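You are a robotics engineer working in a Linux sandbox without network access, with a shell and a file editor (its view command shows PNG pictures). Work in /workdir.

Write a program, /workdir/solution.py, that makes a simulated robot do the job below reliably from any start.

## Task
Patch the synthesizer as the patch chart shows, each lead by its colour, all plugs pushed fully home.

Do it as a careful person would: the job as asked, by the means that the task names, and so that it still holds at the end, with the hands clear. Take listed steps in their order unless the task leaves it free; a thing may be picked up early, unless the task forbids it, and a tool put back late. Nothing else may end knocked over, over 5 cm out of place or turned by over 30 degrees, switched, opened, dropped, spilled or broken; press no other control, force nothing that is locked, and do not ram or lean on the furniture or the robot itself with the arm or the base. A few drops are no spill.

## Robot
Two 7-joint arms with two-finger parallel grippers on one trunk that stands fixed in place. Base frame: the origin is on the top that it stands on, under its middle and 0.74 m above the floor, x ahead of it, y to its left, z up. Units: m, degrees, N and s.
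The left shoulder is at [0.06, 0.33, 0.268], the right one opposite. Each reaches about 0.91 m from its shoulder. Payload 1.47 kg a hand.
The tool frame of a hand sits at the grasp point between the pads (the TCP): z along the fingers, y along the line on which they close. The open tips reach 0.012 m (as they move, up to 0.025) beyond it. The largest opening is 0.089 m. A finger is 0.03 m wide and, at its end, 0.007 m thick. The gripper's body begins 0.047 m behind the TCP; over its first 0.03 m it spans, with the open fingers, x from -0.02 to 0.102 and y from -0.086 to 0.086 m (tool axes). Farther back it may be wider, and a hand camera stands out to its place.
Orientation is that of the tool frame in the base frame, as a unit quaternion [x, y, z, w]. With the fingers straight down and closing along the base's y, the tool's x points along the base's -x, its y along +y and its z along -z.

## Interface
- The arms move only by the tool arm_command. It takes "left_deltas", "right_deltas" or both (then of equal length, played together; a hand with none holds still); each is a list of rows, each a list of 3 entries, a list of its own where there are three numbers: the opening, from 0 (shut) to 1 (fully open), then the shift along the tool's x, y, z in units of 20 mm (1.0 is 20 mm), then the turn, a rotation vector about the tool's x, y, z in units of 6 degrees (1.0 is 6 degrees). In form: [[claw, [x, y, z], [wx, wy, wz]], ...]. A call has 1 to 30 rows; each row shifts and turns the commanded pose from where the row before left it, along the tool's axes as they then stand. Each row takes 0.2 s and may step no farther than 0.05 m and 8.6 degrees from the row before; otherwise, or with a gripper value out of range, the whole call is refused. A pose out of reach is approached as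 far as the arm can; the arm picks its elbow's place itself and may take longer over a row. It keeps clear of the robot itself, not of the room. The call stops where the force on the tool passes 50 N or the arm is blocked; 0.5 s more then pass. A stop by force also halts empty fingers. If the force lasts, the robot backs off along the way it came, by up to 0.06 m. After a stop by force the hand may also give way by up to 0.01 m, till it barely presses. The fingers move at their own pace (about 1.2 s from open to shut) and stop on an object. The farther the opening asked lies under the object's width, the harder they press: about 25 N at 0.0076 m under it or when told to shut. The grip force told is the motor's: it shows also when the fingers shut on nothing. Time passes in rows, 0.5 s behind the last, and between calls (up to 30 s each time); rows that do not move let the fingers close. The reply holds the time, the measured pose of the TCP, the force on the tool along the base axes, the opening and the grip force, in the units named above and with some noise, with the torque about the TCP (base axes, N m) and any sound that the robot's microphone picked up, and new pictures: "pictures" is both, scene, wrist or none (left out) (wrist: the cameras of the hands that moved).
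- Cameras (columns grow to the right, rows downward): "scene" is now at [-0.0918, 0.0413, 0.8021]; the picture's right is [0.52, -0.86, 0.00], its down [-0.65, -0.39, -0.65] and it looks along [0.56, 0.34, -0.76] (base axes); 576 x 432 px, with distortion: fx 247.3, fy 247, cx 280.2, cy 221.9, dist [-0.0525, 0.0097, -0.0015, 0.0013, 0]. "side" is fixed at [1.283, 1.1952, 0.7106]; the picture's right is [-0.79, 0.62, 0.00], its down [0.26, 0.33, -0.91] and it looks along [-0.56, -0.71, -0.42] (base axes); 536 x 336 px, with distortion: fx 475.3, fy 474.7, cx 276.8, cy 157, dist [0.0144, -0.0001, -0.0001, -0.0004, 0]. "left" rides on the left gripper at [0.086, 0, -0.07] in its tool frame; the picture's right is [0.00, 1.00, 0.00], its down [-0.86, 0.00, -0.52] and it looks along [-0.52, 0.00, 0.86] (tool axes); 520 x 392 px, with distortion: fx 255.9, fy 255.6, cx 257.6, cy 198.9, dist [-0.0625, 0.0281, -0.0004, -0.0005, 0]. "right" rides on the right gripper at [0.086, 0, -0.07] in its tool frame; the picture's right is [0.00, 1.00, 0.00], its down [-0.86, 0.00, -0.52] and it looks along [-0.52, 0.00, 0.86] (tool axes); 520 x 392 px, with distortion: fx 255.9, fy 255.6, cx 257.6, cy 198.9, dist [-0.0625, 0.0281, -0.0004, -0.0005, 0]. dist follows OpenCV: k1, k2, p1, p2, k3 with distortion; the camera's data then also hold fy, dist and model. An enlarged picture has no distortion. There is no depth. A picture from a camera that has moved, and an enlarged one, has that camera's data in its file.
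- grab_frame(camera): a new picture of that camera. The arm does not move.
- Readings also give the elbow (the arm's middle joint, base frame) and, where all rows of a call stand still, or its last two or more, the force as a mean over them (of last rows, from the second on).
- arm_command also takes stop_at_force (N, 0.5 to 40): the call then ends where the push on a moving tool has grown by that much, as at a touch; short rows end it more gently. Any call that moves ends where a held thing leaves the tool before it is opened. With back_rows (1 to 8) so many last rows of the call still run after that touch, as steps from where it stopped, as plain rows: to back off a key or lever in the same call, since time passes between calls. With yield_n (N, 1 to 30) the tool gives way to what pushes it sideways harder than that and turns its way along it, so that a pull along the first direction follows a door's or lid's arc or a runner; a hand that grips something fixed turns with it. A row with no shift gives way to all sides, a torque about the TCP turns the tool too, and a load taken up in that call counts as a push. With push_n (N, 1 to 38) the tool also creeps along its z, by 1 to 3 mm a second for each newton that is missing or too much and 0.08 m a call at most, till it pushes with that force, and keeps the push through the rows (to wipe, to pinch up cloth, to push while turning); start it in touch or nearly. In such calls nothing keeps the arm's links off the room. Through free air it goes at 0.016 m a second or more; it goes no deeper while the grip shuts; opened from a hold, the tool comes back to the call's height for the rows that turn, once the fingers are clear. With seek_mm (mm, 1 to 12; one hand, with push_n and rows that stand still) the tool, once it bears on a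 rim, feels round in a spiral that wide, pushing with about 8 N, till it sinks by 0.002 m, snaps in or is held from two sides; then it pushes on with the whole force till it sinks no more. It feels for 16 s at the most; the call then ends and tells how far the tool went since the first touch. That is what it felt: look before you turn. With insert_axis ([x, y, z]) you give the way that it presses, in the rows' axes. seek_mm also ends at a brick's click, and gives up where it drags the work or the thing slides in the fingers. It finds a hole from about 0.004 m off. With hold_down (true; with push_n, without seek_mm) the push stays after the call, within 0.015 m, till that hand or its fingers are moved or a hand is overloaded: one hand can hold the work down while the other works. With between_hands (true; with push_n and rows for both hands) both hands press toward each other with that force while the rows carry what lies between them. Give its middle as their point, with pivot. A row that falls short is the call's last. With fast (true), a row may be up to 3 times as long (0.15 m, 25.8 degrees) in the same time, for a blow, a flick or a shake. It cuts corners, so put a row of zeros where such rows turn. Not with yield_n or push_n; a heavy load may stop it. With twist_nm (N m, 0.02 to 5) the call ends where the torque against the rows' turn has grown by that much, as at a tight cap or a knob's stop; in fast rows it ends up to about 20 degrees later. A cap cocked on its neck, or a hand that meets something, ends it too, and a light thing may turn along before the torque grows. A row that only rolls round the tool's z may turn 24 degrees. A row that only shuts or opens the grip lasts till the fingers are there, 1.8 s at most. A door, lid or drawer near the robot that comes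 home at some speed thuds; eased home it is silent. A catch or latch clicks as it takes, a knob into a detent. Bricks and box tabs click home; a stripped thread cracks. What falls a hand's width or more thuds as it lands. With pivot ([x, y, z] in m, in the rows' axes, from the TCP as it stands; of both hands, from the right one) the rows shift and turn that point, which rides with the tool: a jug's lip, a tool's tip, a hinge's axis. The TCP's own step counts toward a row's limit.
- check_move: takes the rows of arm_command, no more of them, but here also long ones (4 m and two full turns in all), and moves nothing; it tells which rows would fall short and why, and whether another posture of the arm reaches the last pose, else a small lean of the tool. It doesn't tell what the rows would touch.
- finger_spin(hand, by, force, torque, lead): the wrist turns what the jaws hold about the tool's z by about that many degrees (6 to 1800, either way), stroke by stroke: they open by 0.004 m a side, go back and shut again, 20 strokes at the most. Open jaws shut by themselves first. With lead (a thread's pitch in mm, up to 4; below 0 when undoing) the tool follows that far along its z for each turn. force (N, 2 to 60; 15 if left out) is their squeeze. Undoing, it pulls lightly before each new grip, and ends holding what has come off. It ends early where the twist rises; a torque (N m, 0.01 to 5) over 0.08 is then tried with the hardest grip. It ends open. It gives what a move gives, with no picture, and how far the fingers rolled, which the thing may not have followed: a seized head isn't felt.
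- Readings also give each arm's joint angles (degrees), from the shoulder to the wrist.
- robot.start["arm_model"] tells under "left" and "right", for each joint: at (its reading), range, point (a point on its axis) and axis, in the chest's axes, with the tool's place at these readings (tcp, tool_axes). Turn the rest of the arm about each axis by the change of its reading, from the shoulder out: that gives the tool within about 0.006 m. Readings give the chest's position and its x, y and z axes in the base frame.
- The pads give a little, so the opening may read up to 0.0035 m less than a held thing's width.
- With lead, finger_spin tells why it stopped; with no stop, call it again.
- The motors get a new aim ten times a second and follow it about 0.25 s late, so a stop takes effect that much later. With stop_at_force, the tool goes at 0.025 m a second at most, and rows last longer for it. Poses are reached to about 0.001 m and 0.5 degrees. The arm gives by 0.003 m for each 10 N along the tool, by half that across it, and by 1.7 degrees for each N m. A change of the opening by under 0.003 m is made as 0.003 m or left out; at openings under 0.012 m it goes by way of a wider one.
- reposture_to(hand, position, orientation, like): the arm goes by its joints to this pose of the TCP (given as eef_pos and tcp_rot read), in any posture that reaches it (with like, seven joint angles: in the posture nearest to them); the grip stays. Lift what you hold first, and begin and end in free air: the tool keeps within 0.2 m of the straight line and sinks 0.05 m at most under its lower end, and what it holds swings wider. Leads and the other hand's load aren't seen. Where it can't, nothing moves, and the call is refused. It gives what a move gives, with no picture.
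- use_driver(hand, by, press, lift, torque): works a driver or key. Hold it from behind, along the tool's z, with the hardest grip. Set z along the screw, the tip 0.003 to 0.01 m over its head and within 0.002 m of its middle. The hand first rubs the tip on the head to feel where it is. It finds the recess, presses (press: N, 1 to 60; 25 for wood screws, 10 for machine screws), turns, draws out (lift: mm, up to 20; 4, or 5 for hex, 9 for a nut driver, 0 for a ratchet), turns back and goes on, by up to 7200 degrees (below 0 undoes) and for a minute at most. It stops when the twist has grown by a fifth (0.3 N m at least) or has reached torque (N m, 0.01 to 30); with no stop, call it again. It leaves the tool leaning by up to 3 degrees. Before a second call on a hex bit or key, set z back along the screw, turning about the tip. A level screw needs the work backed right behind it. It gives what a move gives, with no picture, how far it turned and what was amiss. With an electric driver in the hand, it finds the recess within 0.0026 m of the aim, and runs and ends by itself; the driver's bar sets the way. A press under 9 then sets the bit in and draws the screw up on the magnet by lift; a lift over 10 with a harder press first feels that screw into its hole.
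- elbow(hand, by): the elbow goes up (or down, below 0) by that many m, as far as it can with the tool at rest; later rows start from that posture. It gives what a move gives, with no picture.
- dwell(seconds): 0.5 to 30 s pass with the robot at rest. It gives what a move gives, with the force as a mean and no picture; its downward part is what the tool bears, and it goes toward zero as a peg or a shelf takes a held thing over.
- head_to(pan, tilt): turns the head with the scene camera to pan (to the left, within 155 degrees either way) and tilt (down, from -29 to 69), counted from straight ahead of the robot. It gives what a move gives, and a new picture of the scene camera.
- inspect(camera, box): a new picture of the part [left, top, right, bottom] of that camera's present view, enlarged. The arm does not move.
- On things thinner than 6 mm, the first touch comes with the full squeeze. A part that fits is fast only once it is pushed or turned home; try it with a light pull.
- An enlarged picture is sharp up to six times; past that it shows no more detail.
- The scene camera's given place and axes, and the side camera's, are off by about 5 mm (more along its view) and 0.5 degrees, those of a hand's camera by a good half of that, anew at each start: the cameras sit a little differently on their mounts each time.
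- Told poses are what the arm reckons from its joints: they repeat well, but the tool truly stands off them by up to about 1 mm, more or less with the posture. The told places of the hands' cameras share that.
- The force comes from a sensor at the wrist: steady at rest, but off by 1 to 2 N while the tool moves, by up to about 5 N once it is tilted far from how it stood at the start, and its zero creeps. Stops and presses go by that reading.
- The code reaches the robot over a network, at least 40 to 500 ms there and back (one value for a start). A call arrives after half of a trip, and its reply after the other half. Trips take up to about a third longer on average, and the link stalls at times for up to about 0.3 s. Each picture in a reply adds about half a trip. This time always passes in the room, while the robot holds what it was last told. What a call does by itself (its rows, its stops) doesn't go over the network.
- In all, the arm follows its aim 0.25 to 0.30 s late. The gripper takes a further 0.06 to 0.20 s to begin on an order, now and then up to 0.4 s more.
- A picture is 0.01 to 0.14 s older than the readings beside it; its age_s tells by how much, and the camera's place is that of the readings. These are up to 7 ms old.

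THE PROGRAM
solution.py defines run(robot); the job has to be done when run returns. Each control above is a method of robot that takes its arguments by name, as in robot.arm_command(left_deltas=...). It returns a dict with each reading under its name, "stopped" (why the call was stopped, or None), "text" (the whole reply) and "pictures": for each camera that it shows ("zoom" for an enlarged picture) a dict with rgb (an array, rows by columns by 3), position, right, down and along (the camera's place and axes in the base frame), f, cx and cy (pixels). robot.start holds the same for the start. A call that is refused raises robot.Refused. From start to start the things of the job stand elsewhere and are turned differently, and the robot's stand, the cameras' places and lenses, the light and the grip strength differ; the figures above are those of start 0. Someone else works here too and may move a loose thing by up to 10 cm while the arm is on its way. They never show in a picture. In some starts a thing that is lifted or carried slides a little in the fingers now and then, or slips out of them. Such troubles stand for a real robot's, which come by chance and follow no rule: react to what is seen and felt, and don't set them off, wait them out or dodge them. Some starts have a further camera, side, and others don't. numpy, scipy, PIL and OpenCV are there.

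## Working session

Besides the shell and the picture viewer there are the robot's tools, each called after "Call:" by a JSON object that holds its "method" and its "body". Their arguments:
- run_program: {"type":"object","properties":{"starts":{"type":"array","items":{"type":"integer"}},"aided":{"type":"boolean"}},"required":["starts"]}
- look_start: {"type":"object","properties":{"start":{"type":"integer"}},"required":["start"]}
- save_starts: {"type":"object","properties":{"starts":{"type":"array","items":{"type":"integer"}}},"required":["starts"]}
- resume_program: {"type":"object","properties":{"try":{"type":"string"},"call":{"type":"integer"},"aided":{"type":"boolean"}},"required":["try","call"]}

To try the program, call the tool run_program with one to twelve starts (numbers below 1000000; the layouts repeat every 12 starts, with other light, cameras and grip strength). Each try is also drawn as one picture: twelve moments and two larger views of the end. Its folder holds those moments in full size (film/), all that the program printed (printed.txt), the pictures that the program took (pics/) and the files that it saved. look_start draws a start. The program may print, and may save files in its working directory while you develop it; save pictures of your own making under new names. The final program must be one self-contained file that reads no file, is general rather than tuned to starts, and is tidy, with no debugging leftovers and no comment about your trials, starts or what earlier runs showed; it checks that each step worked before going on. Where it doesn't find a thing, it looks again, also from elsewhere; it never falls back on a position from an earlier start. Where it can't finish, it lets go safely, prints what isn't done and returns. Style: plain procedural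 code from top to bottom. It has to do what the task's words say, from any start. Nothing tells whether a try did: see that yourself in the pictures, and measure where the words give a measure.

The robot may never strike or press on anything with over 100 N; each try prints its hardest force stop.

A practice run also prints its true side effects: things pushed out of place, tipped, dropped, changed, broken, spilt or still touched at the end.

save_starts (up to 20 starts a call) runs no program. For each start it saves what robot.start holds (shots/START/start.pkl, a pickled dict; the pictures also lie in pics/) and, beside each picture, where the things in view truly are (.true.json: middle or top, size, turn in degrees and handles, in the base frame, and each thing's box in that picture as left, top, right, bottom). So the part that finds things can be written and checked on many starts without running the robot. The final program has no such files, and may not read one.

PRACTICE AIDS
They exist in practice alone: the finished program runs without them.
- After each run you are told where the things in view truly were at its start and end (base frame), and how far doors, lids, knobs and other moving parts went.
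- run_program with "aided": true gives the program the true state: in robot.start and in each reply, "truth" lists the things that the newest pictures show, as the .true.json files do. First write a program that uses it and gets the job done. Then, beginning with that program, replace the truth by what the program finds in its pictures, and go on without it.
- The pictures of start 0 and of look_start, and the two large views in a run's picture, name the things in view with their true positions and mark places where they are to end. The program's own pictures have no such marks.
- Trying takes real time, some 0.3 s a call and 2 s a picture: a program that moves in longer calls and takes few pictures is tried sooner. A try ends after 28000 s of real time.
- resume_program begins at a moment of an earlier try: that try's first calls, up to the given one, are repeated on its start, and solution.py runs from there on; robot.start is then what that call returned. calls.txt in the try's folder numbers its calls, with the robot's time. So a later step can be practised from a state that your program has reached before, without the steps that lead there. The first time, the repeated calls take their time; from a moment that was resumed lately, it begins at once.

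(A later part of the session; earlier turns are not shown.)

```bash
cd /workdir && cat src/e_chart.py src/f_panel.py src/g_plugs.py
```

```text
# ---------------------------------------------------------------- colours and the chart

def purity(view, colour):
    """How strongly each pixel shows a colour, counted from the least that will do."""
    if "smooth" not in view:
        view["smooth"] = cv2.GaussianBlur(view["rgb"].astype(np.float32), (0, 0), 0.8)
        view["hue"], view["saturation"], view["value"] = cv2.split(cv2.cvtColor(view["smooth"], cv2.COLOR_RGB2HSV))
    low, high, strong, weak, least = COLOURS[colour]
    share = (view["smooth"][..., strong] - view["smooth"][..., weak]) / (view["value"] + 12.0)
    return np.where((view["hue"] - low) % 360 < high - low, share, 0) - np.float32(least)


def richness(view, colour):
    """A measure of a colour that, unlike its purity, mixes evenly along an edge."""
    if colour not in view:
        _, _, strong, weak, least = COLOURS[colour]
        rgb = view["rgb"].astype(np.float32)
        view[colour] = cv2.GaussianBlur(rgb[..., strong] * (1 - 0.6 * least) - rgb[..., weak], (0, 0), 1.0)
    return view[colour]


def patches(view, mask, height, thinnest, thickest):
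    """The outline and middle of each part of a mask whose half width, at a height, lies in a range."""
    rows, columns = mask.shape
    corners = rays(view, [[0, 0], [columns, 0], [0, rows], [columns, rows]])
    dip = cv2.resize(np.float32(-corners[:, 2] / (corners @ view["along"])).reshape(2, 2), (256, 256))
    dip = cv2.resize(dip[64:192, 64:192], (columns, rows))
    pixel = (view["position"][2] - height) / np.maximum(dip, 0.05) / view["f"]
    thickness = cv2.distanceTransform(mask.astype(np.uint8), cv2.DIST_L2, 5) * pixel
    found = []
    for core in outlines(thickness > thinnest)[:20]:
        inside = cv2.drawContours(np.zeros(mask.shape, np.uint8), [core], -1, 1, -1)
        if thickness[inside > 0].max() < thickest:
            reach = int(thinnest / pixel[inside > 0].mean() + 1.5)
            outline = outlines(morph(inside, cv2.MORPH_DILATE, 2 * reach + 1) & mask)[0][:, 0]
            found.append((outline, at_height(view, np.argwhere(inside).mean(axis=0)[::-1], height)[0]))
    return found


def chart_dots(view):
    """The colour and place of each dot on the chart's dark drawing of the panel."""
    pale = view["rgb"].min(axis=2).astype(np.float32)
    white = np.percentile(pale, 97)
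    ring = np.array([level(a) * [0.016, 0.012, 0.0] for a in range(0, 360, 20)])
    dots = []
    for colour in COLOURS:
        for _, place in patches(view, purity(view, colour) > 0, DOT_HEIGHT, 0.003, 0.009):
            around = (place + ring)[None]
            if np.mean(sample(view, view["value"], around, 255) < 0.5 * white) > 0.45:
                dots.append((colour, place))
    return dots


def best_line(places, width):
    """Which places lie on the line that passes most of them, and its middle and its direction to the left."""
    lines = [np.abs(np.cross(places - a, unit(b - a))[:, 2]) < width
             for i, a in enumerate(places) for b in places[:i] if np.linalg.norm(b - a) > 0]
    chosen = max(lines, key=np.sum)
    middle = places[chosen].mean(axis=0)
    along = np.linalg.svd(places[chosen] - middle)[2][0]
    return chosen, middle, along * np.sign(along[1])


def read_chart(view):
    """The jacks of each colour, counted from 0 at the reader's left, and where the chart stands; or None."""
    dots = chart_dots(view)
    if len(dots) < 4:
        return None
    chosen, middle, along = best_line(np.array([place for _, place in dots]), 0.004)
    out = np.cross(along, UP)
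    steps = np.arange(-0.4, 0.4, 0.001)
    pale = view["rgb"].min(axis=2).astype(np.float32)
    profile = sample(view, pale, grid(middle, along, out, steps, [0.0]))
    paper = steps[morph(profile, cv2.MORPH_OPEN, 5, 1)[0] > 0.5 * np.percentile(pale, 97)]
    if not (paper < 0).any() or not (paper > 0).any():
        return None
    first, last = paper[paper < 0].max(), paper[paper > 0].min()
    middle = middle + along * (first + last) / 2
    pitch = (last - first) / (JACKS + 2 * CHART_MARGIN)
    chart = {}
    for (colour, place), on_line in zip(dots, chosen):
        number = (place - middle) @ along / pitch + (JACKS - 1) / 2
        if on_line and -0.5 < number < JACKS - 0.5:
            if abs(number - round(number)) > 0.3:
                return None
            chart.setdefault(colour, set()).add(int(round(number)))
    if set(chart) != set(COLOURS) or any(len(jacks) != 2 for jacks in chart.values()):
        return None
    top = middle - along * CHART_WIDTH / 2 + out * CHART_TOP[0] + UP * CHART_TOP[1]
    log("chart", last - first, top, [round(float((p - middle) @ along / pitch + 6.5), 2) for (_, p), c in zip(dots, chosen) if c])  #DEV
    return ({colour: sorted(jacks) for colour, jacks in chart.items()},
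            (top, along * CHART_WIDTH, out * CHART_SLOPE[0] + UP * CHART_SLOPE[1]))


# ---------------------------------------------------------------- finding the synthesizer

def on_panel(along, out, height, panel=None):
    """A place given from the first jack along the row, out from the panel and up from the table."""
    origin, yaw = panel or S["panel"]
    return origin + along * level(yaw + 90.0) + out * level(yaw) + height * UP


def from_panel(place):
    origin, yaw = S["panel"]
    return (place - origin) @ np.array([level(yaw + 90.0), level(yaw), UP]).T


def row_ends(panel):
    return on_panel(np.array([[0.0], [(JACKS - 1) * PITCH]]), 0.0, 0.0, panel)[:, :2]


def find_case(view):
    """The panel's place and yaw from the two rows of pale knobs on top of the case, or None."""
    cell, count = PITCH / 17, 620
    steps = (np.arange(count) - count / 2) * cell
    centre = np.array([0.42, 0.0, KNOB_HEIGHT])
    places = grid(centre, level(90.0), level(0.0), steps, steps)
    pale = sample(view, view["rgb"].min(axis=2).astype(np.float32), places, 255)
    bright = cv2.GaussianBlur(sample(view, view["rgb"].max(axis=2).astype(np.float32), places, 255), (0, 0), 1.0)
    ring = np.zeros((19, 19), np.float32)
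    cv2.circle(ring, (9, 9), 8, 1.0, 2)
    around = cv2.filter2D(bright, -1, ring / ring.sum())
    knobs = np.clip(cv2.GaussianBlur(pale, (0, 0), 1.6) / (around + 12.0) - 1.0, 0.0, 0.5).astype(np.float32)
    gap = round((KNOB_ROWS[0] - KNOB_ROWS[1]) / cell)
    best = (0.0,)
    for yaw in np.arange(-45.0, 45.1, 1.0):
        turned = cv2.warpAffine(knobs, cv2.getRotationMatrix2D((count / 2, count / 2), -yaw, 1.0), (count, count))
        pairs = turned[gap:] + turned[:-gap]
        score = sum(pairs[:, 17 * k:count - 17 * (JACKS - 1 - k)] for k in range(JACKS))
        out, along = np.unravel_index(np.argmax(score), score.shape)
        if score[out, along] > best[0]:
            rivals = score[out, max(along - 19, 0):along + 20].copy()
            rivals[max(min(along, 19) - 8, 0):min(along, 19) + 9] = 0.0
            best = (score[out, along], rivals.max(), yaw, steps[along], steps[out] - KNOB_ROWS[1])
    log("case", np.array(best))  #DEV
    if best[0] < 4.0 or best[0] - best[1] < 0.2:
        return None
    return on_panel(best[3], best[4], -KNOB_HEIGHT, (centre, best[2])), float(best[2])


def nut_picture(cell):
    """What the pale nut round a jack's dark hole looks like."""
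    half = round(0.009 / cell)
    along, up = np.meshgrid(*[np.arange(-half, half + 1) * cell] * 2)
    radius = np.hypot(along, up)
    return cv2.GaussianBlur(np.float32((radius > 0.0039) & (radius < 0.0064)), (0, 0), 0.0005 / cell)


def jack_sightings(view, panel):
    """The number and pixel of each empty jack that a view shows near where it is expected."""
    cell = 0.0003
    nut = nut_picture(cell)
    steps = np.arange(-80, 81) * cell
    image = grey(view)
    rows, columns = image.shape
    found = {}
    for jack in range(-1, JACKS + 1):
        expected = on_panel(jack * PITCH, 0.0, JACK_HEIGHT, panel)
        pixel = project(view, expected)
        if jack not in S["home"] and 0 < pixel[0] < columns and 0 < pixel[1] < rows:
            places = grid(expected, level(panel[1] + 90.0), UP, steps, steps)
            match = cv2.matchTemplate(sample(view, image, places), nut, cv2.TM_CCOEFF_NORMED)
            _, likeness, _, (column, line) = cv2.minMaxLoc(match)
            if likeness > 0.72:
                found[jack] = project(view, places[line + len(nut) // 2, column + len(nut) // 2])
    return found


def fit_panel(view, panel, doubt, fewest=1):
    """The panel's place and yaw from the jacks in a view and an earlier guess, good to some doubt; or None."""
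    found = jack_sightings(view, panel)
    if len(found) < fewest:
        return None
    jacks, pixels = np.array(list(found)), np.array(list(found.values()))
    pixel = np.linalg.norm(on_panel(jacks.mean() * PITCH, 0.0, JACK_HEIGHT, panel) - view["position"]) / view["f"]

    def misses(guess):
        places = on_panel(jacks[:, None] * PITCH, 0.0, JACK_HEIGHT, (guess[:3], guess[3]))
        return (project(view, places) - pixels) * pixel

    def cost(guess):
        moved = row_ends((guess[:3], guess[3])) - row_ends(panel)
        return np.r_[misses(guess).ravel() / 0.0003, moved.ravel() / doubt, guess[2] / (doubt / 3)]

    fitted = np.r_[panel[0], panel[1]]
    for loss in ("soft_l1", "cauchy"):
        fitted = least_squares(cost, fitted, loss=loss, x_scale=[0.001, 0.001, 0.001, 0.3]).x
    good = np.linalg.norm(misses(fitted), axis=1) < 0.001
    log("panel", fitted, [(int(j), *np.round(m * 1e3, 1).tolist()) for j, m in zip(jacks, misses(fitted))])  #DEV
    if good.sum() < max(fewest, 0.5 * len(found)) or abs(fitted[2]) > 0.009:
        return None
    miscount = int(JACKS in jacks[good]) - int(-1 in jacks[good]) if good.sum() > 3 else 0
    return fitted[:3] + miscount * PITCH * level(fitted[3] + 90.0), float(fitted[3])


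# ---------------------------------------------------------------- finding plugs

def camera_offset(view, p, R):
    """How far a hand's camera sits off its told place, in its own axes, from the open fingers' tips; or None."""
    cell = 0.00015
    wide, inner, depth = FINGER_CORNER
    across, along = np.meshgrid(np.arange(-40, 71) * cell, np.arange(-55, 26) * cell)
    finger = np.float32((along > 0) | (across > FINGER_THICKNESS) | (across < 0.54 * along))
    steps = np.arange(-150, 151) * cell
    image = np.minimum(grey(view), 0.6 * np.percentile(grey(view), 70))
    matrix, target = np.zeros((3, 3)), np.zeros(3)
    for side in (1.0, -1.0):
        corner = p + R @ [wide, side * inner, depth]
        places = grid(corner, side * R[:, 1], R[:, 2], steps, steps)
        _, likeness, _, (column, line) = cv2.minMaxLoc(
            cv2.matchTemplate(sample(view, image, places), finger, cv2.TM_CCOEFF_NORMED))
        log("finger", likeness)  #DEV
        if likeness < 0.85:
            return None
        way = unit(places[line + 55, column + 40] - view["position"])
        matrix += np.eye(3) - np.outer(way, way)
        target += (np.eye(3) - np.outer(way, way)) @ corner
    offset = optics(view)[2] @ (np.linalg.solve(matrix, target) - view["position"])
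    return offset if np.linalg.norm(offset) < 0.015 else None


def colour_edges(view, centre, axis):
    """Places round a plug where its colour ends as seen from a camera, and the way out of the colour at each."""
    toward = view["position"] - centre
    side = unit(np.cross(axis, toward))
    near = np.cross(side, axis)
    arc = np.array([near * np.cos(angle) + side * np.sin(angle) for angle in np.linspace(-0.6, 0.6, 5)])
    behind = toward @ axis > 0
    length = np.linspace(-0.009, 0.009, 7)[:, None] * axis
    parts = [(length + side * BARREL_RADIUS, side), (length - side * BARREL_RADIUS, -side),
             (arc * BARREL_RADIUS - axis * BARREL_END, -axis),
             (arc * (SLEEVE_RADII[0] if behind else BARREL_RADIUS) + axis * BARREL_END, axis),
             (arc[1:4] * (CABLE_RADIUS if behind else SLEEVE_RADII[1]) + axis * SLEEVE_END, -axis)]
    return (centre + np.vstack([places for places, _ in parts]),
            np.vstack([np.tile(way, (len(places), 1)) for places, way in parts]))


def trace_edges(view, colour, centre, axis, reach):
    """The pixels where the colour falls off fastest near a plug's edges, their directions and that fall."""
    places, ways = colour_edges(view, centre, axis)
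    steps = np.linspace(-reach, reach, 41)
    size = np.linalg.norm(centre - view["position"]) / view["f"]
    profiles = sample(view, richness(view, colour), places[:, None] + ways[:, None] * steps[:, None], np.nan)
    blur = max(size, 0.0002) / (steps[1] - steps[0])
    falls = np.nan_to_num(-gaussian_filter1d(profiles, blur, axis=1, order=1, mode="nearest")) * blur
    peaks = np.maximum(falls - 0.7 * falls.max(axis=1, keepdims=True), 0) + 1e-9
    peaks *= np.abs(steps - steps[falls.argmax(axis=1)][:, None]) <= 2 * blur * (steps[1] - steps[0])
    found = places + ways * (peaks @ steps / peaks.sum(axis=1))[:, None]
    pixels = project(view, found)
    outward = project(view, found + 0.001 * ways) - pixels
    return pixels, outward * size / (np.linalg.norm(outward, axis=1, keepdims=True) + 1e-9), falls.max(axis=1)


def fit_plug(plug, views, doubts):
    """A plug's place and direction from its edges; the doubts are those of its given height and pitch."""
    def axis_of(guess):
        return level(guess[3]) * np.cos(np.radians(guess[4])) + UP * np.sin(np.radians(guess[4]))

    def misses(guess):
        drawn = [project(view, colour_edges(view, guess[:3], axis_of(guess))[0]) for view in views]
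        return ((np.vstack(drawn) - pixels) * ways).sum(axis=1) - plug.get("quirks", 0.0)

    def cost(guess):
        return np.r_[misses(guess) * clear / grain, (guess - first)[2:] / [doubts[0], 5.0, doubts[1]]]

    first = fitted = np.r_[plug["centre"], heading(plug["axis"]), np.degrees(np.arcsin(plug["axis"][2]))]
    grain = max(0.0002, 0.3 * np.linalg.norm(plug["centre"] - views[0]["position"]) / views[0]["f"])
    for reach in (0.005, 0.003, 0.0015):
        traced = [trace_edges(view, plug["colour"], fitted[:3], axis_of(fitted), reach + grain) for view in views]
        pixels, ways, falls = [np.concatenate(part) for part in zip(*traced)]
        clear = falls > 1.5
        fitted = least_squares(cost, fitted, loss="soft_l1" if reach > 0.002 else "cauchy", max_nfev=12,
                               x_scale=[0.001, 0.001, 0.001, 3.0, 3.0]).x
    return dict(plug, centre=fitted[:3], axis=axis_of(fitted), misses=misses(fitted) * clear,
                match=float(np.mean(clear & (np.abs(misses(fitted)) < 3 * grain))))


def plug_pattern(view, pure, centre, axes):
    """For each direction, how well a view shows a black sleeve and a cable that way and a bare pin the other."""
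    def along(image, distances, aside=0.0):
        sides = np.cross(UP, axes)[:, None] * aside
        return sample(view, image, centre + axes[:, None] * np.array(distances)[:, None] + sides, np.nan)

    beside = np.fmax(*[along(view["value"], [0.019], aside)[:, 0] for aside in (-0.009, 0.009)])
    sleeve = along(view["value"], [0.017, 0.019, 0.021]).min(axis=1) / (beside + 1.0)
    pin = along(view["saturation"], [-0.021, -0.026, -0.031, -0.036]).mean(axis=1)
    cable = np.max([along(pure, [0.028, 0.032], aside).max(axis=1) for aside in (-0.002, 0.0, 0.002)], axis=0)
    barrel = along(pure, [-0.008, 0.008]).min(axis=1)
    return np.nan_to_num(np.clip((0.9 - sleeve) / 0.45, 0, 1) + 0.5 * np.clip((0.55 - pin) / 0.25, 0, 1)
                         + 0.5 * np.clip(1.0 + cable / 0.12, 0, 1) + 0.5 * np.clip(1.0 + barrel / 0.12, 0, 1))


def behind_chart(view, place):
    corner, across, slope = S["chart"]
    a, b, share = np.linalg.solve(np.c_[across, slope, view["position"] - place], view["position"] - corner)
    return -0.03 < a < 1.03 and -0.03 < b < 1.03 and 0 < share < 1.1


def plugs_in(view, colour, height):
    """The plugs of a colour that a view shows, if they lie at about that height; the clearest first."""
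    pure = purity(view, colour)
    axes = np.array([level(yaw) for yaw in range(0, 360, 5)])
    rough = []
    for margin in (-0.05, 0.0, 0.05, 0.11):
        for _, centre in patches(view, morph(np.uint8(pure > margin), cv2.MORPH_CLOSE, 3), height, 0.0042, 0.0125):
            pattern = plug_pattern(view, pure, centre, axes)
            pattern = (pattern + np.roll(pattern, 1) + np.roll(pattern, -1)) / 3
            if pattern.max() > 1.8 and not behind_chart(view, centre):
                near = (pattern > pattern.max() - 0.15) & (axes @ axes[pattern.argmax()] > 0.8)
                rough.append({"colour": colour, "centre": centre, "axis": unit(axes[near].sum(axis=0)),
                              "likeness": pattern.max()})
    found = [fit_plug(plug, [view], (0.0002, 1.0)) for plug in distinct(rough)]
    found = [dict(plug, likeness=plug["likeness"] + plug["match"]) for plug in found]
    return distinct([plug for plug in found if plug["likeness"] > 2.7])


def distinct(plugs):
    """The clearest sighting of each plug."""
    kept = []
    for plug in sorted(plugs, key=lambda plug: -plug["likeness"]):
        if all(np.linalg.norm(plug["centre"] - other["centre"]) > 0.013 for other in kept):
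            kept.append(plug)
    return kept
```

```bash
cd /workdir && cat src/h_survey.py src/i_plan.py
```

```text
# ---------------------------------------------------------------- looking round

def look_from(hand, place, yaw):
    swing(hand, leaning_posture(hand, np.array(place, float), yaw))
    return photo(hand)


def find_synthesizer(scene):
    return find_case(close_up("scene", scene, [[x, y, 0.0] for x in (0.3, 0.7) for y in (-0.4, 0.45)]))


def learn_chart():
    """Read the chart with a hand's camera, from other places if need be."""
    for hand, aside, tilt in (("left", 0.14, 22.0), ("right", 0.14, 22.0), ("left", 0.10, 28.0), ("right", 0.18, 16.0)):
        go(hand, (0.364, aside * SIDE[hand], 0.447), tool_down(0.0, tilt))
        view = photo(hand)
        dots = np.array([place for _, place in chart_dots(view)])
        reading = None
        if len(dots) > 3:
            _, middle, along = best_line(dots, 0.004)
            reading = read_chart(close_up(hand, view, [middle + 0.26 * along, middle - 0.26 * along]))
        park(hand)
        if reading:
            S["jacks"], S["chart"] = reading
            return
    raise Setback("the chart could not be read")


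def learn_camera(hand):
    """Find how a hand's camera sits from its open fingers, held over the bare table."""
    set_grip(hand, FULL_OPENING)
    for x, y in ((0.64, 0.36), (0.60, 0.48), (0.52, 0.60)):
        go(hand, (x, y * SIDE[hand], 0.16), tool_down(0.0))
        offset = camera_offset(enlarged(hand, [90, 135, 430, 391]), *pose(hand))
        log("offset", hand, offset)  #DEV
        if offset is not None:
            S["offset"][hand] = S["offset"][hand] + offset
            return


def learn_panel():
    """Find the synthesizer from afar, then its jacks from close by, and set the scene camera right by them."""
    for pan, tilt in ((0.0, 58.0), (8.0, 54.0), (-8.0, 62.0)):
        for hand in HANDS:
            park(hand)
        scene = call("head_to", pan=pan, tilt=tilt)["pictures"]["scene"]
        rough = find_synthesizer(scene)
        if rough is None:
            continue
        for hand in HANDS:
            view = look_from(hand, on_panel(0.22 + 0.1 * SIDE[hand], 0.12, 0.2, rough), rough[1])
            park(hand)
            for out in (0.0, 0.012, -0.012, 0.024, -0.024):
                panel = fit_panel(view, (on_panel(0.0, out, 0.0, rough), rough[1]), 0.02, 5)
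                if panel is not None:
                    set_panel(fit_panel(view, panel, 0.02, 5) or panel)
                    shift = (row_ends(S["panel"]) - row_ends(rough)).mean(axis=0)
                    S["offset"]["scene"] = optics(scene)[2] @ np.r_[shift, 0.0]
                    S["case"] = rough[0] + np.r_[shift, 0.0], rough[1]
                    return
    raise Setback("the synthesizer's jacks were not found")


def set_panel(panel, doubt=0.002):
    S["panel"], S["doubt"] = (panel[0] * [1.0, 1.0, 0.0], panel[1]), doubt


def follow_case(scene):
    """Notice if the synthesizer has been moved."""
    case = find_synthesizer(scene)
    if case is not None:
        if np.abs(row_ends(case) - row_ends(S["case"])).max() > 0.007:
            log("SYNTH MOVED", case, S["case"])  #DEV
            set_panel(case, 0.006)
        S["case"] = case


def note_clutter(views):
    """The places in front of the panel where each colour lies."""
    along, out = level(S["panel"][1] + 90.0), level(S["panel"][1])
    places = grid(on_panel(0.0, 0.0, MAT_HEIGHT + 0.003), along, out,
                  np.arange(-0.12, 0.56, 0.002), np.arange(0.03, 0.22, 0.002))
    S["clutter"] = {colour: places[np.any([sample(view, purity(view, colour), places, -1) > 0 for view in views], axis=0)]
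                    for colour in COLOURS}


def clutter(place, colour):
    """How much of the other leads lies round a place; a cable right under it counts about one."""
    others = np.vstack([places for name, places in S["clutter"].items() if name != colour])
    return float(np.exp(-((others - place)[:, :2] ** 2).sum(axis=1) / 0.025 ** 2).sum() / 45.0)


def is_loose(plug, view):
    """Whether a sighting lies on the table, and neither in a jack nor on the case."""
    way = unit(plug["centre"] - view["position"])
    for jack, colour in S["home"].items():
        barrel = on_panel(jack * PITCH, -COLLAR, JACK_HEIGHT)
        if colour == plug["colour"] and np.linalg.norm(np.cross(barrel - view["position"], way)) < 0.016:
            return False
    along, out, _ = from_panel(plug["centre"])
    x, y, _ = plug["centre"]
    return 0.1 < x < 0.74 and abs(y) < 0.8 and not (-0.04 < along < JACKS * PITCH and -CASE_DEPTH < out < 0.0)


def loose_plugs(views, colour):
    return distinct([plug for view in views for plug in plugs_in(view, colour, np.mean(LYING_HEIGHTS))
                     if is_loose(plug, view)])[:len(open_jacks(colour))]


def open_jacks(colour):
    return [jack for jack in S["jacks"][colour] if jack not in S["home"]]


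def survey():
    """With both arms out of the way, the loose plugs of each lead that is not patched yet."""
    for hand in HANDS:
        park(hand)
    scene = photo("scene")
    follow_case(scene)
    views = [close_up("scene", scene, [on_panel(along, out, 0.02) for along in span for out in (0.0, 0.24)])
             for span in ((-0.1, 0.25), (0.2, 0.55))]
    note_clutter(views)
    views += [photo(hand) for hand in HANDS]
    loose = {colour: loose_plugs(views, colour) for colour in COLOURS if open_jacks(colour)}
    for colour, plugs in loose.items():  #DEV
        log("loose", colour, [(*np.round(from_panel(p["centre"])[:2], 3).tolist(), round(wrap(heading(p["axis"]) - S["panel"][1])), round(float(p["likeness"]), 1)) for p in plugs])  #DEV
    return loose


def search(colour):
    """Look for a lead's loose plugs with the hands' cameras, all over the table."""
    found = []
    for x, y, z, yaw in ((0.56, 0.08, 0.2, 0.0), (0.56, 0.24, 0.2, 0.0), (0.56, 0.42, 0.28, 0.0), (0.45, 0.6, 0.32, 60.0),
                         (0.33, 0.55, 0.3, 90.0), (0.4, 0.18, 0.3, 60.0)):
        for hand in HANDS:
            joints = leaning_posture(hand, np.array([x, y * SIDE[hand], z]), yaw * SIDE[hand])
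            if joints is not None:
                swing(hand, joints)
                found = distinct(found + loose_plugs([photo(hand)], colour))
                park(hand)
            if any(plug["likeness"] > 3.1 and not tries(plug) for plug in found):
                return found
    return found


# ---------------------------------------------------------------- planning

def tries(plug, hand=None):
    """How often a plug has been gone for in vain where it lies now."""
    return sum(colour == plug["colour"] and hand in (None, user) and np.linalg.norm(place - plug["centre"]) < 0.015
               for colour, user, place in S["tried"])


def next_lead(loose):
    """A lead that is begun; else a short and near one whose loop will cover no loose plugs."""
    def cost(colour):
        first, last = np.array(S["jacks"][colour]) * PITCH
        others = [from_panel(plug["centre"]) for name, plugs in loose.items() if name != colour for plug in plugs]
        covered = sum(first - 0.03 < along < last + 0.03 and 0.0 < out < 0.22 for along, out, _ in others)
        way = min([abs(from_panel(plug["centre"])[0] - (first + last) / 2) for plug in loose[colour]], default=1.0)
        vain = min([tries(plug) for plug in loose[colour]], default=1)
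        return 10.0 * len(open_jacks(colour)) + 2.0 * covered + 5.0 * (last - first) + 2.5 * way + 4.0 * vain

    return min(loose, key=cost)


def grip_pose(plug, tilt=0.0):
    """Where the tool takes a lying plug, with the cable on the camera's side."""
    R = tool_down(heading(plug["axis"]), tilt)
    lowest = -(R @ [FINGER_CORNER[0], 0.0, FINGER_TIP])[2]
    return plug["centre"] + GRIP_BACK * plug["axis"] + (GRIP_DEPTH + lowest - FINGER_TIP) * UP, R


def grip_posture(hand, plug, tilt=0.0):
    """A posture well above a plug, and a little aside, from which the hand can come down on it; or None."""
    p, R = grip_pose(plug, tilt)
    outward = (p - S["arms"][hand]["points"][0]) * [1.0, 1.0, 0.0]
    aside = R[:, 1] * np.sign(R[:, 1] @ outward) * np.sign(0.45 - np.linalg.norm(outward))
    return best_posture(hand, p + 0.035 * aside + 0.115 * UP, R, (p, R))


def jack_pose(jack, roll, out, panel=None):
    """The tool's pose that sets the held plug, or one gripped as usual, before a jack; out is its tip's distance."""
    panel = panel or S["panel"]
    centre, axis = np.array([-GRIP_BACK, 0.0, GRIP_DEPTH]), np.array([1.0, 0.0, 0.0])
    if S["held"]:
        centre, axis = S["held"]["centre"], S["held"]["axis"]
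    R = tool_down(panel[1], 0.0, roll) @ turn([0.0, np.degrees(np.arcsin(axis[2])), 0.0])
    return on_panel(jack * PITCH, out, JACK_HEIGHT, panel) - R @ (centre + PIN_TIP * axis), R


def jack_posture(hand, jack):
    """The least roll with which a hand reaches a jack and its posture above that jack, or None."""
    for roll in -SIDE[hand] * np.array([0.0, 10.0, 18.0]):
        p, R = jack_pose(jack, roll, 0.012)
        joints = best_posture(hand, np.r_[p[:2], CARRY_HEIGHT], R, (p, R))
        if joints is not None:
            return roll, joints
    return None


def bend(plug, plugs):
    """To which side of a plug, along the row of jacks once it faces the panel, the rest of its lead lies."""
    for other in plugs:
        if other is not plug:
            return float(np.sign(np.cross(plug["axis"], other["centre"] - plug["centre"])[2]))
    return 0.0


def choose_job(plugs):
    """Which hand takes which plug to which jack; without a jack the plug is only laid in a better place."""
    jobs = []
    jacks = open_jacks(plugs[0]["colour"])
    reach = {(hand, jack): jack_posture(hand, jack) for hand in HANDS for jack in jacks}
    for plug in plugs:
        for hand in HANDS:
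            tilt = next((tilt for tilt in (0.0, 15.0, 27.0) if grip_posture(hand, plug, tilt) is not None), None)
            if tilt is None:
                continue
            job = {"hand": hand, "plug": plug, "tilt": tilt, "jack": None, "bend": bend(plug, plugs)}
            cost = (3.0 * tries(plug, hand) + 2.0 * tries(plug) + clutter(plug["centre"], plug["colour"])
                    + 2.0 * max(3.3 - plug["likeness"], 0.0) - SIDE[hand] * plug["centre"][1])
            jobs.append((cost + 5.0 + 0.1 * tilt, job))
            for jack in jacks:
                if tilt == 0.0 and reach[hand, jack]:
                    crossed = job["bend"] * (np.mean(jacks) - jack) < 0
                    jobs.append((cost + 0.05 * abs(reach[hand, jack][0]) + 0.7 * crossed, dict(job, jack=jack)))
    if not jobs:
        raise Setback(f"the {plugs[0]['colour']} plug is out of reach")
    return min(jobs, key=lambda job: job[0])[1]


def can_patch(plug, jack):
    return any(grip_posture(hand, plug) is not None and jack_posture(hand, jack) for hand in HANDS)


def choose_spot(job, aside, jack, near):
    """A clear place in front of the panel to let a plug down on, which lands this far aside from the held one.

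    The plug is to be taken to a jack from there, and its lead has to reach the place along the row that is near.
    """
    hand, colour, yaw = job["hand"], job["plug"]["colour"], S["panel"][1]
    spots = []
    for along in np.arange(-0.08, 0.53, 0.01):
        for out in (0.085, 0.11):
            place = on_panel(along, out, LYING_HEIGHTS[1])
            if near is None or abs(along - near) < 0.22:
                cost = clutter(place, colour) + 1.5 * abs(along - aside - (jack * PITCH if near is None else near))
                spots.append((cost, along, out, place))
    fallback = None
    for _, along, out, place in sorted(spots, key=lambda spot: spot[0]):
        held = on_panel(along - aside, out + GRIP_BACK, CARRY_HEIGHT)
        if leaning_posture(hand, held, yaw, (0.0, 15.0) if aside else (0.0,)) is not None:
            fallback = held if fallback is None else fallback
            if can_patch({"centre": place + 0.015 * level(yaw), "axis": level(yaw)}, jack):
                log("spot", along, out, clutter(place, colour))  #DEV
                return held
    if fallback is None:
        raise Setback(f"there is no place to lay the {colour} lead")
    return fallback
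```

```bash
cd /workdir && cat src/j_handle.py src/y_dev.py src/z_main.py; cat w/dev.py w/s1.py w/ed.py
```

```text
# ---------------------------------------------------------------- handling plugs

def sight(hand, plug, within):
    """The plug as the hand's camera shows it now, and an enlarged view of it."""
    view = photo(hand)
    found = [other for other in plugs_in(view, plug["colour"], plug["centre"][2]) if is_loose(other, view)]
    found = [other for other in found if np.linalg.norm(other["centre"] - plug["centre"]) < within]
    if not found:
        raise Setback(f"the {plug['colour']} plug is not where it was seen")
    plug = min(found, key=lambda other: np.linalg.norm(other["centre"] - plug["centre"]))
    return plug, close_up(hand, view, [plug["centre"] + way * 0.035 for way in map(level, range(0, 360, 90))])


def cable_beside(view, plug):
    """Whether a cable lies where the fingertips will go."""
    side = unit(np.cross(UP, plug["axis"]))
    across = np.r_[np.arange(-0.023, -0.0105, 0.001), np.arange(0.011, 0.0235, 0.001)]
    places = grid(plug["centre"] - 0.004 * UP, plug["axis"], side, np.arange(-0.012, 0.022, 0.001), across)
    return sum((sample(view, purity(view, colour), places, -1) > 0.03).sum() for colour in COLOURS) > 15


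def aim_at(hand, plug, tilt):
    """Hover over a plug and measure it from two places."""
    for _ in range(3):
        swing(hand, grip_posture(hand, plug, tilt))
        set_grip(hand, GRIP_OPENING)
        guess = plug
        plug, far = sight(hand, guess, 0.025)
        if plug["axis"] @ guess["axis"] > 0.93:
            break
    p, R = grip_pose(plug, tilt)
    glide(hand, p + 0.05 * UP, R)
    plug, near = sight(hand, plug, 0.015)
    plug = fit_plug(plug, [far, near], (0.01, 6.0))
    crowded = cable_beside(near, plug)
    log("aim", plug["centre"], heading(plug["axis"]), "pitch", np.degrees(plug["axis"][2]), plug["match"], "crowded" * bool(crowded))  #DEV
    lying = min(LYING_HEIGHTS, key=lambda height: abs(height - plug["centre"][2]))
    flat = plug["centre"][2] - lying < (0.0015 if crowded else 0.003) and abs(plug["axis"][2]) < 0.06
    if flat:
        plug = fit_plug(dict(plug, centre=at_height(near, project(near, plug["centre"]), lying)[0],
                             axis=level(heading(plug["axis"]))), [near], (0.00005, 0.1))
    if plug["match"] < 0.6:
        raise Setback(f"the {plug['colour']} plug is not seen clearly")
    return dict(plug, flat=flat, lift=max(lying + 0.0025 - plug["centre"][2], 0.0) if crowded else 0.0)


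def look_at_held(hand, doubts):
    """Measure how the plug sits in the fingers; the doubts are those of its known height and pitch."""
    held = S["held"]
    if not 0.012 < grip_width(hand) < 0.0155:
        raise Setback(f"the {held['colour']} plug is not in the fingers")
    view = enlarged(hand, [170, 205, 346, 337])
    p, R = pose(hand)
    plug = fit_plug(dict(held, centre=p + R @ held["centre"], axis=R @ held["axis"]), [view], doubts)
    if "quirks" in held:  #DEV
        free = fit_plug(plug, [view], (0.005, 8.0))  #DEV
        log("free", R.T @ (free["centre"] - p) * 1e3, np.degrees(R.T @ free["axis"])[1:], free["match"])  #DEV
    held = dict(plug, centre=R.T @ (plug["centre"] - p), axis=unit(R.T @ plug["axis"] * [1.0, 0.0, 1.0]))
    log("held", held["centre"] * 1e3, np.degrees(R.T @ plug["axis"])[1:], plug["match"], np.abs(plug["misses"]).max() * 1e3)  #DEV
    if plug["match"] < 0.6:
        raise Setback(f"the {held['colour']} plug sits badly in the fingers")
    S["held"] = held


def sits_well():
    """Whether the held plug stands out far enough, and straight enough, to be pushed home."""
    centre, axis = S["held"]["centre"], S["held"]["axis"]
    corner = np.array([-FINGER_CORNER[0], 0.0, FINGER_TIP])
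    return abs(axis[2]) < 0.2 and 0.008 < centre[2] < 0.0245 and 0.0015 < (corner - centre) @ axis - COLLAR < 0.014


def pick_up(hand, plug, tilt):
    plug = aim_at(hand, plug, tilt)
    p, R = grip_pose(plug, tilt)
    p = p + plug["lift"] * UP
    line_up(hand, p + 0.03 * UP, R)
    glide(hand, p, R, step=0.01, stop_at_force=6.0)
    if np.linalg.norm(pose(hand)[0] - p) > 0.003:
        raise Setback(f"the fingers do not get down to the {plug['colour']} plug")
    set_grip(hand, 0.0)
    p, R = pose(hand)
    S["held"] = {"hand": hand, "colour": plug["colour"], "centre": R.T @ (plug["centre"] - p) * [1.0, 0.0, 1.0],
                 "axis": unit(R.T @ plug["axis"] * [1.0, 0.0, 1.0])}
    look_at_held(hand, (0.0001, 0.3) if plug["flat"] else (0.001, 1.5))
    S["held"]["quirks"] = S["held"]["misses"]


def carry(hand, p, R=None, **options):
    """Move with a plug in the fingers, which must not catch anywhere or be lost."""
    if glide(hand, p, R, **options)["stopped"] or grip_width(hand) < 0.012:
        raise Setback(f"the {S['held']['colour']} lead has caught or slipped")


def hang_and_lay(hand, spot):
    """Lift the whole lead by the held plug, and let it down in front of the panel till the other plug lies."""
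    yaw = S["panel"][1]
    start = pose(hand)[0]
    carry(hand, np.r_[start[:2], 0.22], stop_at_force=7.0)
    stations = [np.r_[start[:2], 0.46], np.r_[spot[:2], 0.44]]
    if from_panel(start)[1] < 0.03:
        stations.insert(1, np.array([spot[0], start[1], 0.48]))
    for station in stations:
        swing(hand, leaning_posture(hand, station, yaw))
    call("dwell", seconds=1.5)
    for height in (0.26, CARRY_HEIGHT):
        joints = leaning_posture(hand, np.r_[spot[:2], height], yaw)
        carry(hand, *forward(hand, joints)[:2], step=0.02)


def put_down(hand):
    """Lower the held plug where the hand is and let go."""
    p, R = pose(hand)
    glide(hand, np.r_[p[:2], 0.09])
    glide(hand, np.r_[p[:2], LYING_HEIGHTS[1] + GRIP_DEPTH + 0.003], step=0.01, stop_at_force=3.0)
    let_go(hand)


def let_go(hand):
    set_grip(hand, max(RELEASE_OPENING, grip_width(hand) + 0.005))
    S["held"] = None
    p, R = pose(hand)
    glide(hand, p - 0.03 * R[:, 2], step=0.01)


def find_hole(hand, jack, roll):
    """Bring the held plug down before its jack and feel its tip into the hole."""
    panel = fit_panel(photo(hand), S["panel"], S["doubt"])
    if panel is not None:
        set_panel(panel)
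    carry(hand, *jack_pose(jack, roll, 0.013), stop_at_force=5.0)
    for higher in (0.0, 0.0015, -0.0015, 0.003, -0.003):
        line_up(hand, *jack_pose(jack, roll, 0.013))
        view = photo(hand)
        panel = fit_panel(view, S["panel"], S["doubt"])
        if panel is None or jack not in jack_sightings(view, panel):
            raise Setback(f"jack {jack + 1} is not seen")
        set_panel(panel)
        look_at_held(hand, (0.0005, 1.0))
        if not sits_well():
            raise Setback("the plug has slid in the fingers")
        p, R = jack_pose(jack, roll, 0.004, panel)
        p, out = p + higher * UP, level(panel[1])
        line_up(hand, p, R)
        log("before", p, pose(hand)[0] - p, turn_between(R, pose(hand)[1]))  #DEV
        free = force(hand)
        glide(hand, pose(hand)[0] - 0.013 * out, step=0.0015, stop_at_force=3.0)
        depth = (p - pose(hand)[0]) @ out - 0.004
        log("HOLE", jack, hand, roll, higher, "depth", depth * 1e3, (from_panel(pose(hand)[0]) - from_panel(p)) * 1e3, force(hand) - free)  #DEV
        if depth > 0.004:
            return free
        glide(hand, p, step=0.004)
    raise Setback(f"the plug does not enter jack {jack + 1}")


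def brace(hand, jack):
    """Set a hand's shut fingers against the back of the case, behind a jack."""
    out = level(S["panel"][1])
    R = tool_down(S["panel"][1] - 90.0 * SIDE[hand], -35.0)
    for aside in SIDE[hand] * np.array([0.0, 0.03, 0.06, -0.03, 0.1, -0.06, 0.14, 0.2]):
        along = np.clip(jack * PITCH + aside, 0.0, (JACKS - 1) * PITCH)
        p = on_panel(along + 0.02 * SIDE[hand], -CASE_DEPTH - 0.027, 0.08)
        joints = best_posture(hand, p + 0.11 * UP, R, (p, R))
        if joints is not None:
            break
    set_grip(hand, 0.0)
    swing(hand, joints)
    glide(hand, p + 0.055 * UP, R)
    if glide(hand, p, R, step=0.01, stop_at_force=6.0)["stopped"]:
        raise Setback("the bracing hand has met something")
    touched = glide(hand, p + 0.025 * out, step=0.003, stop_at_force=4.0)["stopped"]
    log("BRACE", aside, from_panel(pose(hand)[0]), force(hand))  #DEV
    if not touched:
        raise Setback("the back of the case is not felt")


def unbrace(hand):
    p = pose(hand)[0]
    glide(hand, p - 0.008 * level(S["panel"][1]))
    rise(hand, 0.19)


def push_home(hand, free):
    """Push the plug straight in, making up for how the arm gives, and take the load off again."""
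    out = level(S["panel"][1])
    start, straight = pose(hand)
    centre, axis = S["held"]["centre"], S["held"]["axis"]
    way = from_panel(start + straight @ (centre + COLLAR * axis))[1]

    def step(inward):
        p, R = pose(hand)
        shift = 0.6 * (start - p) + 0.00012 * (force(hand) - free)
        shift = shift - (shift @ out + inward) * out
        reply = play(hand, [row(hand, R.T @ shift, 0.8 * turn_between(R, straight))])
        left, push = way + (pose(hand)[0] - start) @ out, (force(hand) - free) @ out
        log("push", left * 1e3, push, force(OTHER[hand]) @ out)  #DEV
        return "snap" in reply["text"], left, push

    snapped, left, push = False, way, 0.0
    for _ in range(45):
        heard, left, push = step(0.002 if push < 8.0 and left > 0.012 else 0.0012)
        if snapped or push > 38.0 or left < -0.003:
            break
        snapped = heard
    snapped = snapped or heard
    log("PUSHED", snapped, left * 1e3, push)  #DEV
    for _ in range(8):
        if push < 3.0:
            break
        _, left, push = step(-0.00018 * push)
    return snapped


def seat_of(hand, jack, colour):
    """How far the plug in a jack stands out beyond its seat, as a hand's camera above it shows; or None."""
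    barrel, out = on_panel(jack * PITCH, -COLLAR, JACK_HEIGHT), level(S["panel"][1])
    view = close_up(hand, photo(hand), [barrel - 0.02 * out, barrel + 0.05 * out], 15)
    fits = [fit_plug({"colour": colour, "centre": barrel + more * out, "axis": out}, [view], (0.00005, 0.1))
            for more in (0.0, 0.007, 0.014, 0.021)]
    plug = max(fits, key=lambda plug: plug["match"])
    log("SEAT", jack, (from_panel(plug["centre"]) - from_panel(barrel)) * 1e3, plug["match"])  #DEV
    return float((plug["centre"] - barrel) @ out) if plug["match"] > 0.6 else None


def patch(hand, jack):
    """Take the held plug to its jack, push it home and let go."""
    colour = S["held"]["colour"]
    reach = jack_posture(hand, jack)
    if reach is None or not sits_well():
        raise Setback(f"the {colour} plug cannot be put in as it is held")
    swing(hand, reach[1])
    free = find_hole(hand, jack, reach[0])
    brace(OTHER[hand], jack)
    snapped = push_home(hand, free)
    let_go(hand)
    unbrace(OTHER[hand])
    glide(hand, pose(hand)[0] + 0.035 * UP + 0.02 * level(S["panel"][1]))
    seat_of(hand, jack, colour)
    S["home"][jack] = colour


def log(*a):  #DEV
    with open("log.txt", "a") as f:  #DEV
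        print("%6.1f" % S["now"]["time"], *[np.round(v, 4).tolist() if isinstance(v, (np.ndarray, float)) else v for v in a], file=f)  #DEV
def trace(control, arguments, reply):  #DEV
    S["calls"] = S.get("calls", 0) + 1  #DEV
    S["shots"] = S.get("shots", 0) + len(reply.get("pictures", {}))  #DEV
    notes = [l for l in reply.get("text", "").split("\n") if not l.startswith(("left_", "right_", "chest", "head pan", "time", "hardest", "taken")) and "joints allow" not in l]  #DEV
    if reply.get("truth") and "panel" in S and control == "grab_frame":  #DEV
        with open("truth.txt", "a") as f:  #DEV
            print(S["calls"], [(t["name"].split()[0], *t["centre"]) for t in reply["truth"] if "plug" in t["name"]], file=f)  #DEV
    hand = arguments.get("hand") or ("left" if "left_deltas" in arguments else "right" if "right_deltas" in arguments else None)  #DEV
    if hand:  #DEV
        log("   #%d" % S["calls"], control[:3], hand[0].upper(), reply[hand + "_eef_pos"], [int(v) for v in reply[hand + "_joint angles"]], "F", reply[hand + "_contact_force"], reply[hand + "_grip_width"], reply["stopped"] or "", notes or "")  #DEV
    elif control != "check_move":  #DEV
        log("   #%d" % S["calls"], control, arguments.get("camera", ""), "pic", S["shots"] - 1)  #DEV
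# ---------------------------------------------------------------- the job

def place_next_plug():
    loose = survey()
    colour = next_lead(loose)
    plugs = loose[colour]
    if all(tries(plug) > 1 for plug in plugs):
        plugs = search(colour)
    if not plugs:
        raise Setback(f"no {colour} plug is in sight")
    job = choose_job(plugs)
    hand, plug, jack = job["hand"], job["plug"], job["jack"]
    log("JOB", colour, hand, jack, job["tilt"], job["bend"], plug["centre"])  #DEV
    S["tried"].append((colour, hand, plug["centre"]))
    jacks = open_jacks(colour)
    if jack is None:
        near = None if len(jacks) == 2 else (sum(S["jacks"][colour]) - jacks[0]) * PITCH
        spot = choose_spot(job, 0.0, min(jacks, key=lambda jack: -SIDE[hand] * jack), near)
    elif len(jacks) == 2:
        spot = choose_spot(job, (job["bend"] or 0.01) * LEAD_SPREAD, sum(jacks) - jack, jack * PITCH)
    pick_up(hand, plug, job["tilt"])
    if len(jacks) == 2:
        hang_and_lay(hand, spot)
    else:
        carry(hand, np.r_[pose(hand)[0][:2], CARRY_HEIGHT], stop_at_force=7.0)
    if jack is None:
        go(hand, spot, tool_down(S["panel"][1], job["tilt"]))
        put_down(hand)
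    else:
        patch(hand, jack)
    S["tried"].pop()


def run(robot):
    wake(robot)
    for hand in HANDS:
        park(hand)
    learn_chart()
    for hand in HANDS:
        learn_camera(hand)
    learn_panel()
    setbacks = 0
    while len(S["home"]) < 2 * len(S["jacks"]) and setbacks < 3:
        try:
            place_next_plug()
        except Setback as setback:
            log("SETBACK", setback)  #DEV
            print(setback)
            setbacks += 1
            if S["held"]:
                hand = S["held"]["hand"]
                p = pose(hand)[0]
                glide(hand, p + 0.03 * level(S["panel"][1]))
                rise(hand, 0.12)
                put_down(hand)
    for hand in HANDS:
        park(hand)
    survey()
    print(sorted(S["home"]))
import sys,pickle,glob,json,numpy as np,cv2
from PIL import Image
np.set_printoptions(precision=4,suppress=True,linewidth=220)
def lib():
    g={}
    for f in sorted(glob.glob('/workdir/src/[a-y]_*.py')): exec(compile(open(f).read(),f,'exec'),g)
    return g
def start(g,i):
    st=pickle.load(open(f'/workdir/shots/{i%12}/start.pkl','rb'))
    g['S']['arms']={h:g['load_arm'](st,h) for h in g['HANDS']}; g['S']['now']=st
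    return st
def load(path):
    path=path[:-4] if path.endswith('.png') else path
    p=json.load(open(path+'.json'))
    for k in ('position','right','down','along','dist'):
        if k in p: p[k]=np.array(p[k],float)
    p['rgb']=np.array(Image.open(path+'.png').convert('RGB'))
    return p
def sheet(ims,cols,out,scale=1.0):
    ims=[cv2.resize(np.ascontiguousarray(i),None,fx=scale,fy=scale,interpolation=cv2.INTER_AREA if scale<1 else cv2.INTER_CUBIC) for i in ims]
    ims=[np.dstack([i]*3) if i.ndim==2 else i for i in ims]
    h=max(i.shape[0] for i in ims); w=max(i.shape[1] for i in ims)
    ims=[np.pad(i,((0,h-i.shape[0]),(0,w-i.shape[1]),(0,0))) for i in ims]
    while len(ims)%cols: ims.append(ims[0]*0)
    Image.fromarray(np.vstack([np.hstack(ims[i:i+cols]) for i in range(0,len(ims),cols)]).astype(np.uint8)).save(out)
def pics(run,i):
    return [f for f in sorted(glob.glob(f'/workdir/runs/{run:03d}_start{i}/pics/*.png')) if '/000_' not in f]
def truth0(i):
    out={}
    for f in glob.glob(f'/workdir/shots/{i%12}/pics/*.true.json'):
        d=json.load(open(f))
        for t in (d if isinstance(d,list) else d.get('things',d)):
            out[(t['name'],tuple(t.get('centre',[0,0,0])))]=t
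    return list(out.values())
def plugs0(i):
    return [(t['name'].split()[0],np.array(t['centre'])) for t in truth0(i) if 'plug' in t['name']]
def panel0(i):
    G=sorted([p for c,p in plugs0(i) if c=='green']+[p for c,p in plugs0(i) if c=='blue'],key=lambda p:p[0])
    Y=sorted([p for c,p in plugs0(i) if c=='yellow'],key=lambda p:p[0])
    t=(G[2]+G[3]-Y[0]-Y[1]); t[2]=0; t/=np.linalg.norm(t); n=np.array([t[1],-t[0],0])
    yaw=np.degrees(np.arctan2(n[1],n[0]))+np.degrees(np.arctan2(-0.003,0.32))*0
    return G[0]*[1,1,0]-0.072*n-(0.134+5*0.034)*t,yaw
def tool_of(v):
    a=np.array([[0,1,0],[-0.8564,0,-0.5163],[-0.5163,0,0.8564]])
    R=np.array([v['right'],v['down'],v['along']]).T@a
    return v['position']-R@[0.086,0,-0.07],R
def all_plugs(i):
    out=[]; P=plugs0(i); o,yaw=panel0(i); n=np.array([np.cos(np.radians(yaw)),np.sin(np.radians(yaw)),0])
    P=P+[('purple',p-0.075*n) for c,p in P if c=='yellow']
    for c in set(c for c,_ in P):
        a,b=sorted([p for k,p in P if k==c],key=lambda p:p[0]); w=(b-a)/np.linalg.norm(b-a); t=np.array([-w[1],w[0],0])
        out+=[(c,a+0.0115*t,t),(c,b+0.0115*t,t)]
    return out
import sys; sys.path.insert(0,'w')
from dev import *
run=int(sys.argv[1]); idx=[int(v) for v in sys.argv[2].split(',')]; starts=[int(v) for v in sys.argv[3].split(',')]
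sheet([load(pics(run,s)[i])['rgb'] for s in starts for i in idx],int(sys.argv[4]),'w/a.png',float(sys.argv[5]))
def sub(f,*pairs):
    f='/workdir/src/'+f
    s=open(f).read()
    for a,b in zip(pairs[::2],pairs[1::2]):
        assert s.count(a)==1,(f,a,s.count(a))
        s=s.replace(a,b)
    open(f,'w').write(s)
def cut(f,start,end,new):
    f='/workdir/src/'+f
    s=open(f).read(); a=s.index(start); b=s.index(end,a+1) if end else len(s)
    open(f,'w').write(s[:a]+new+s[b:])
```

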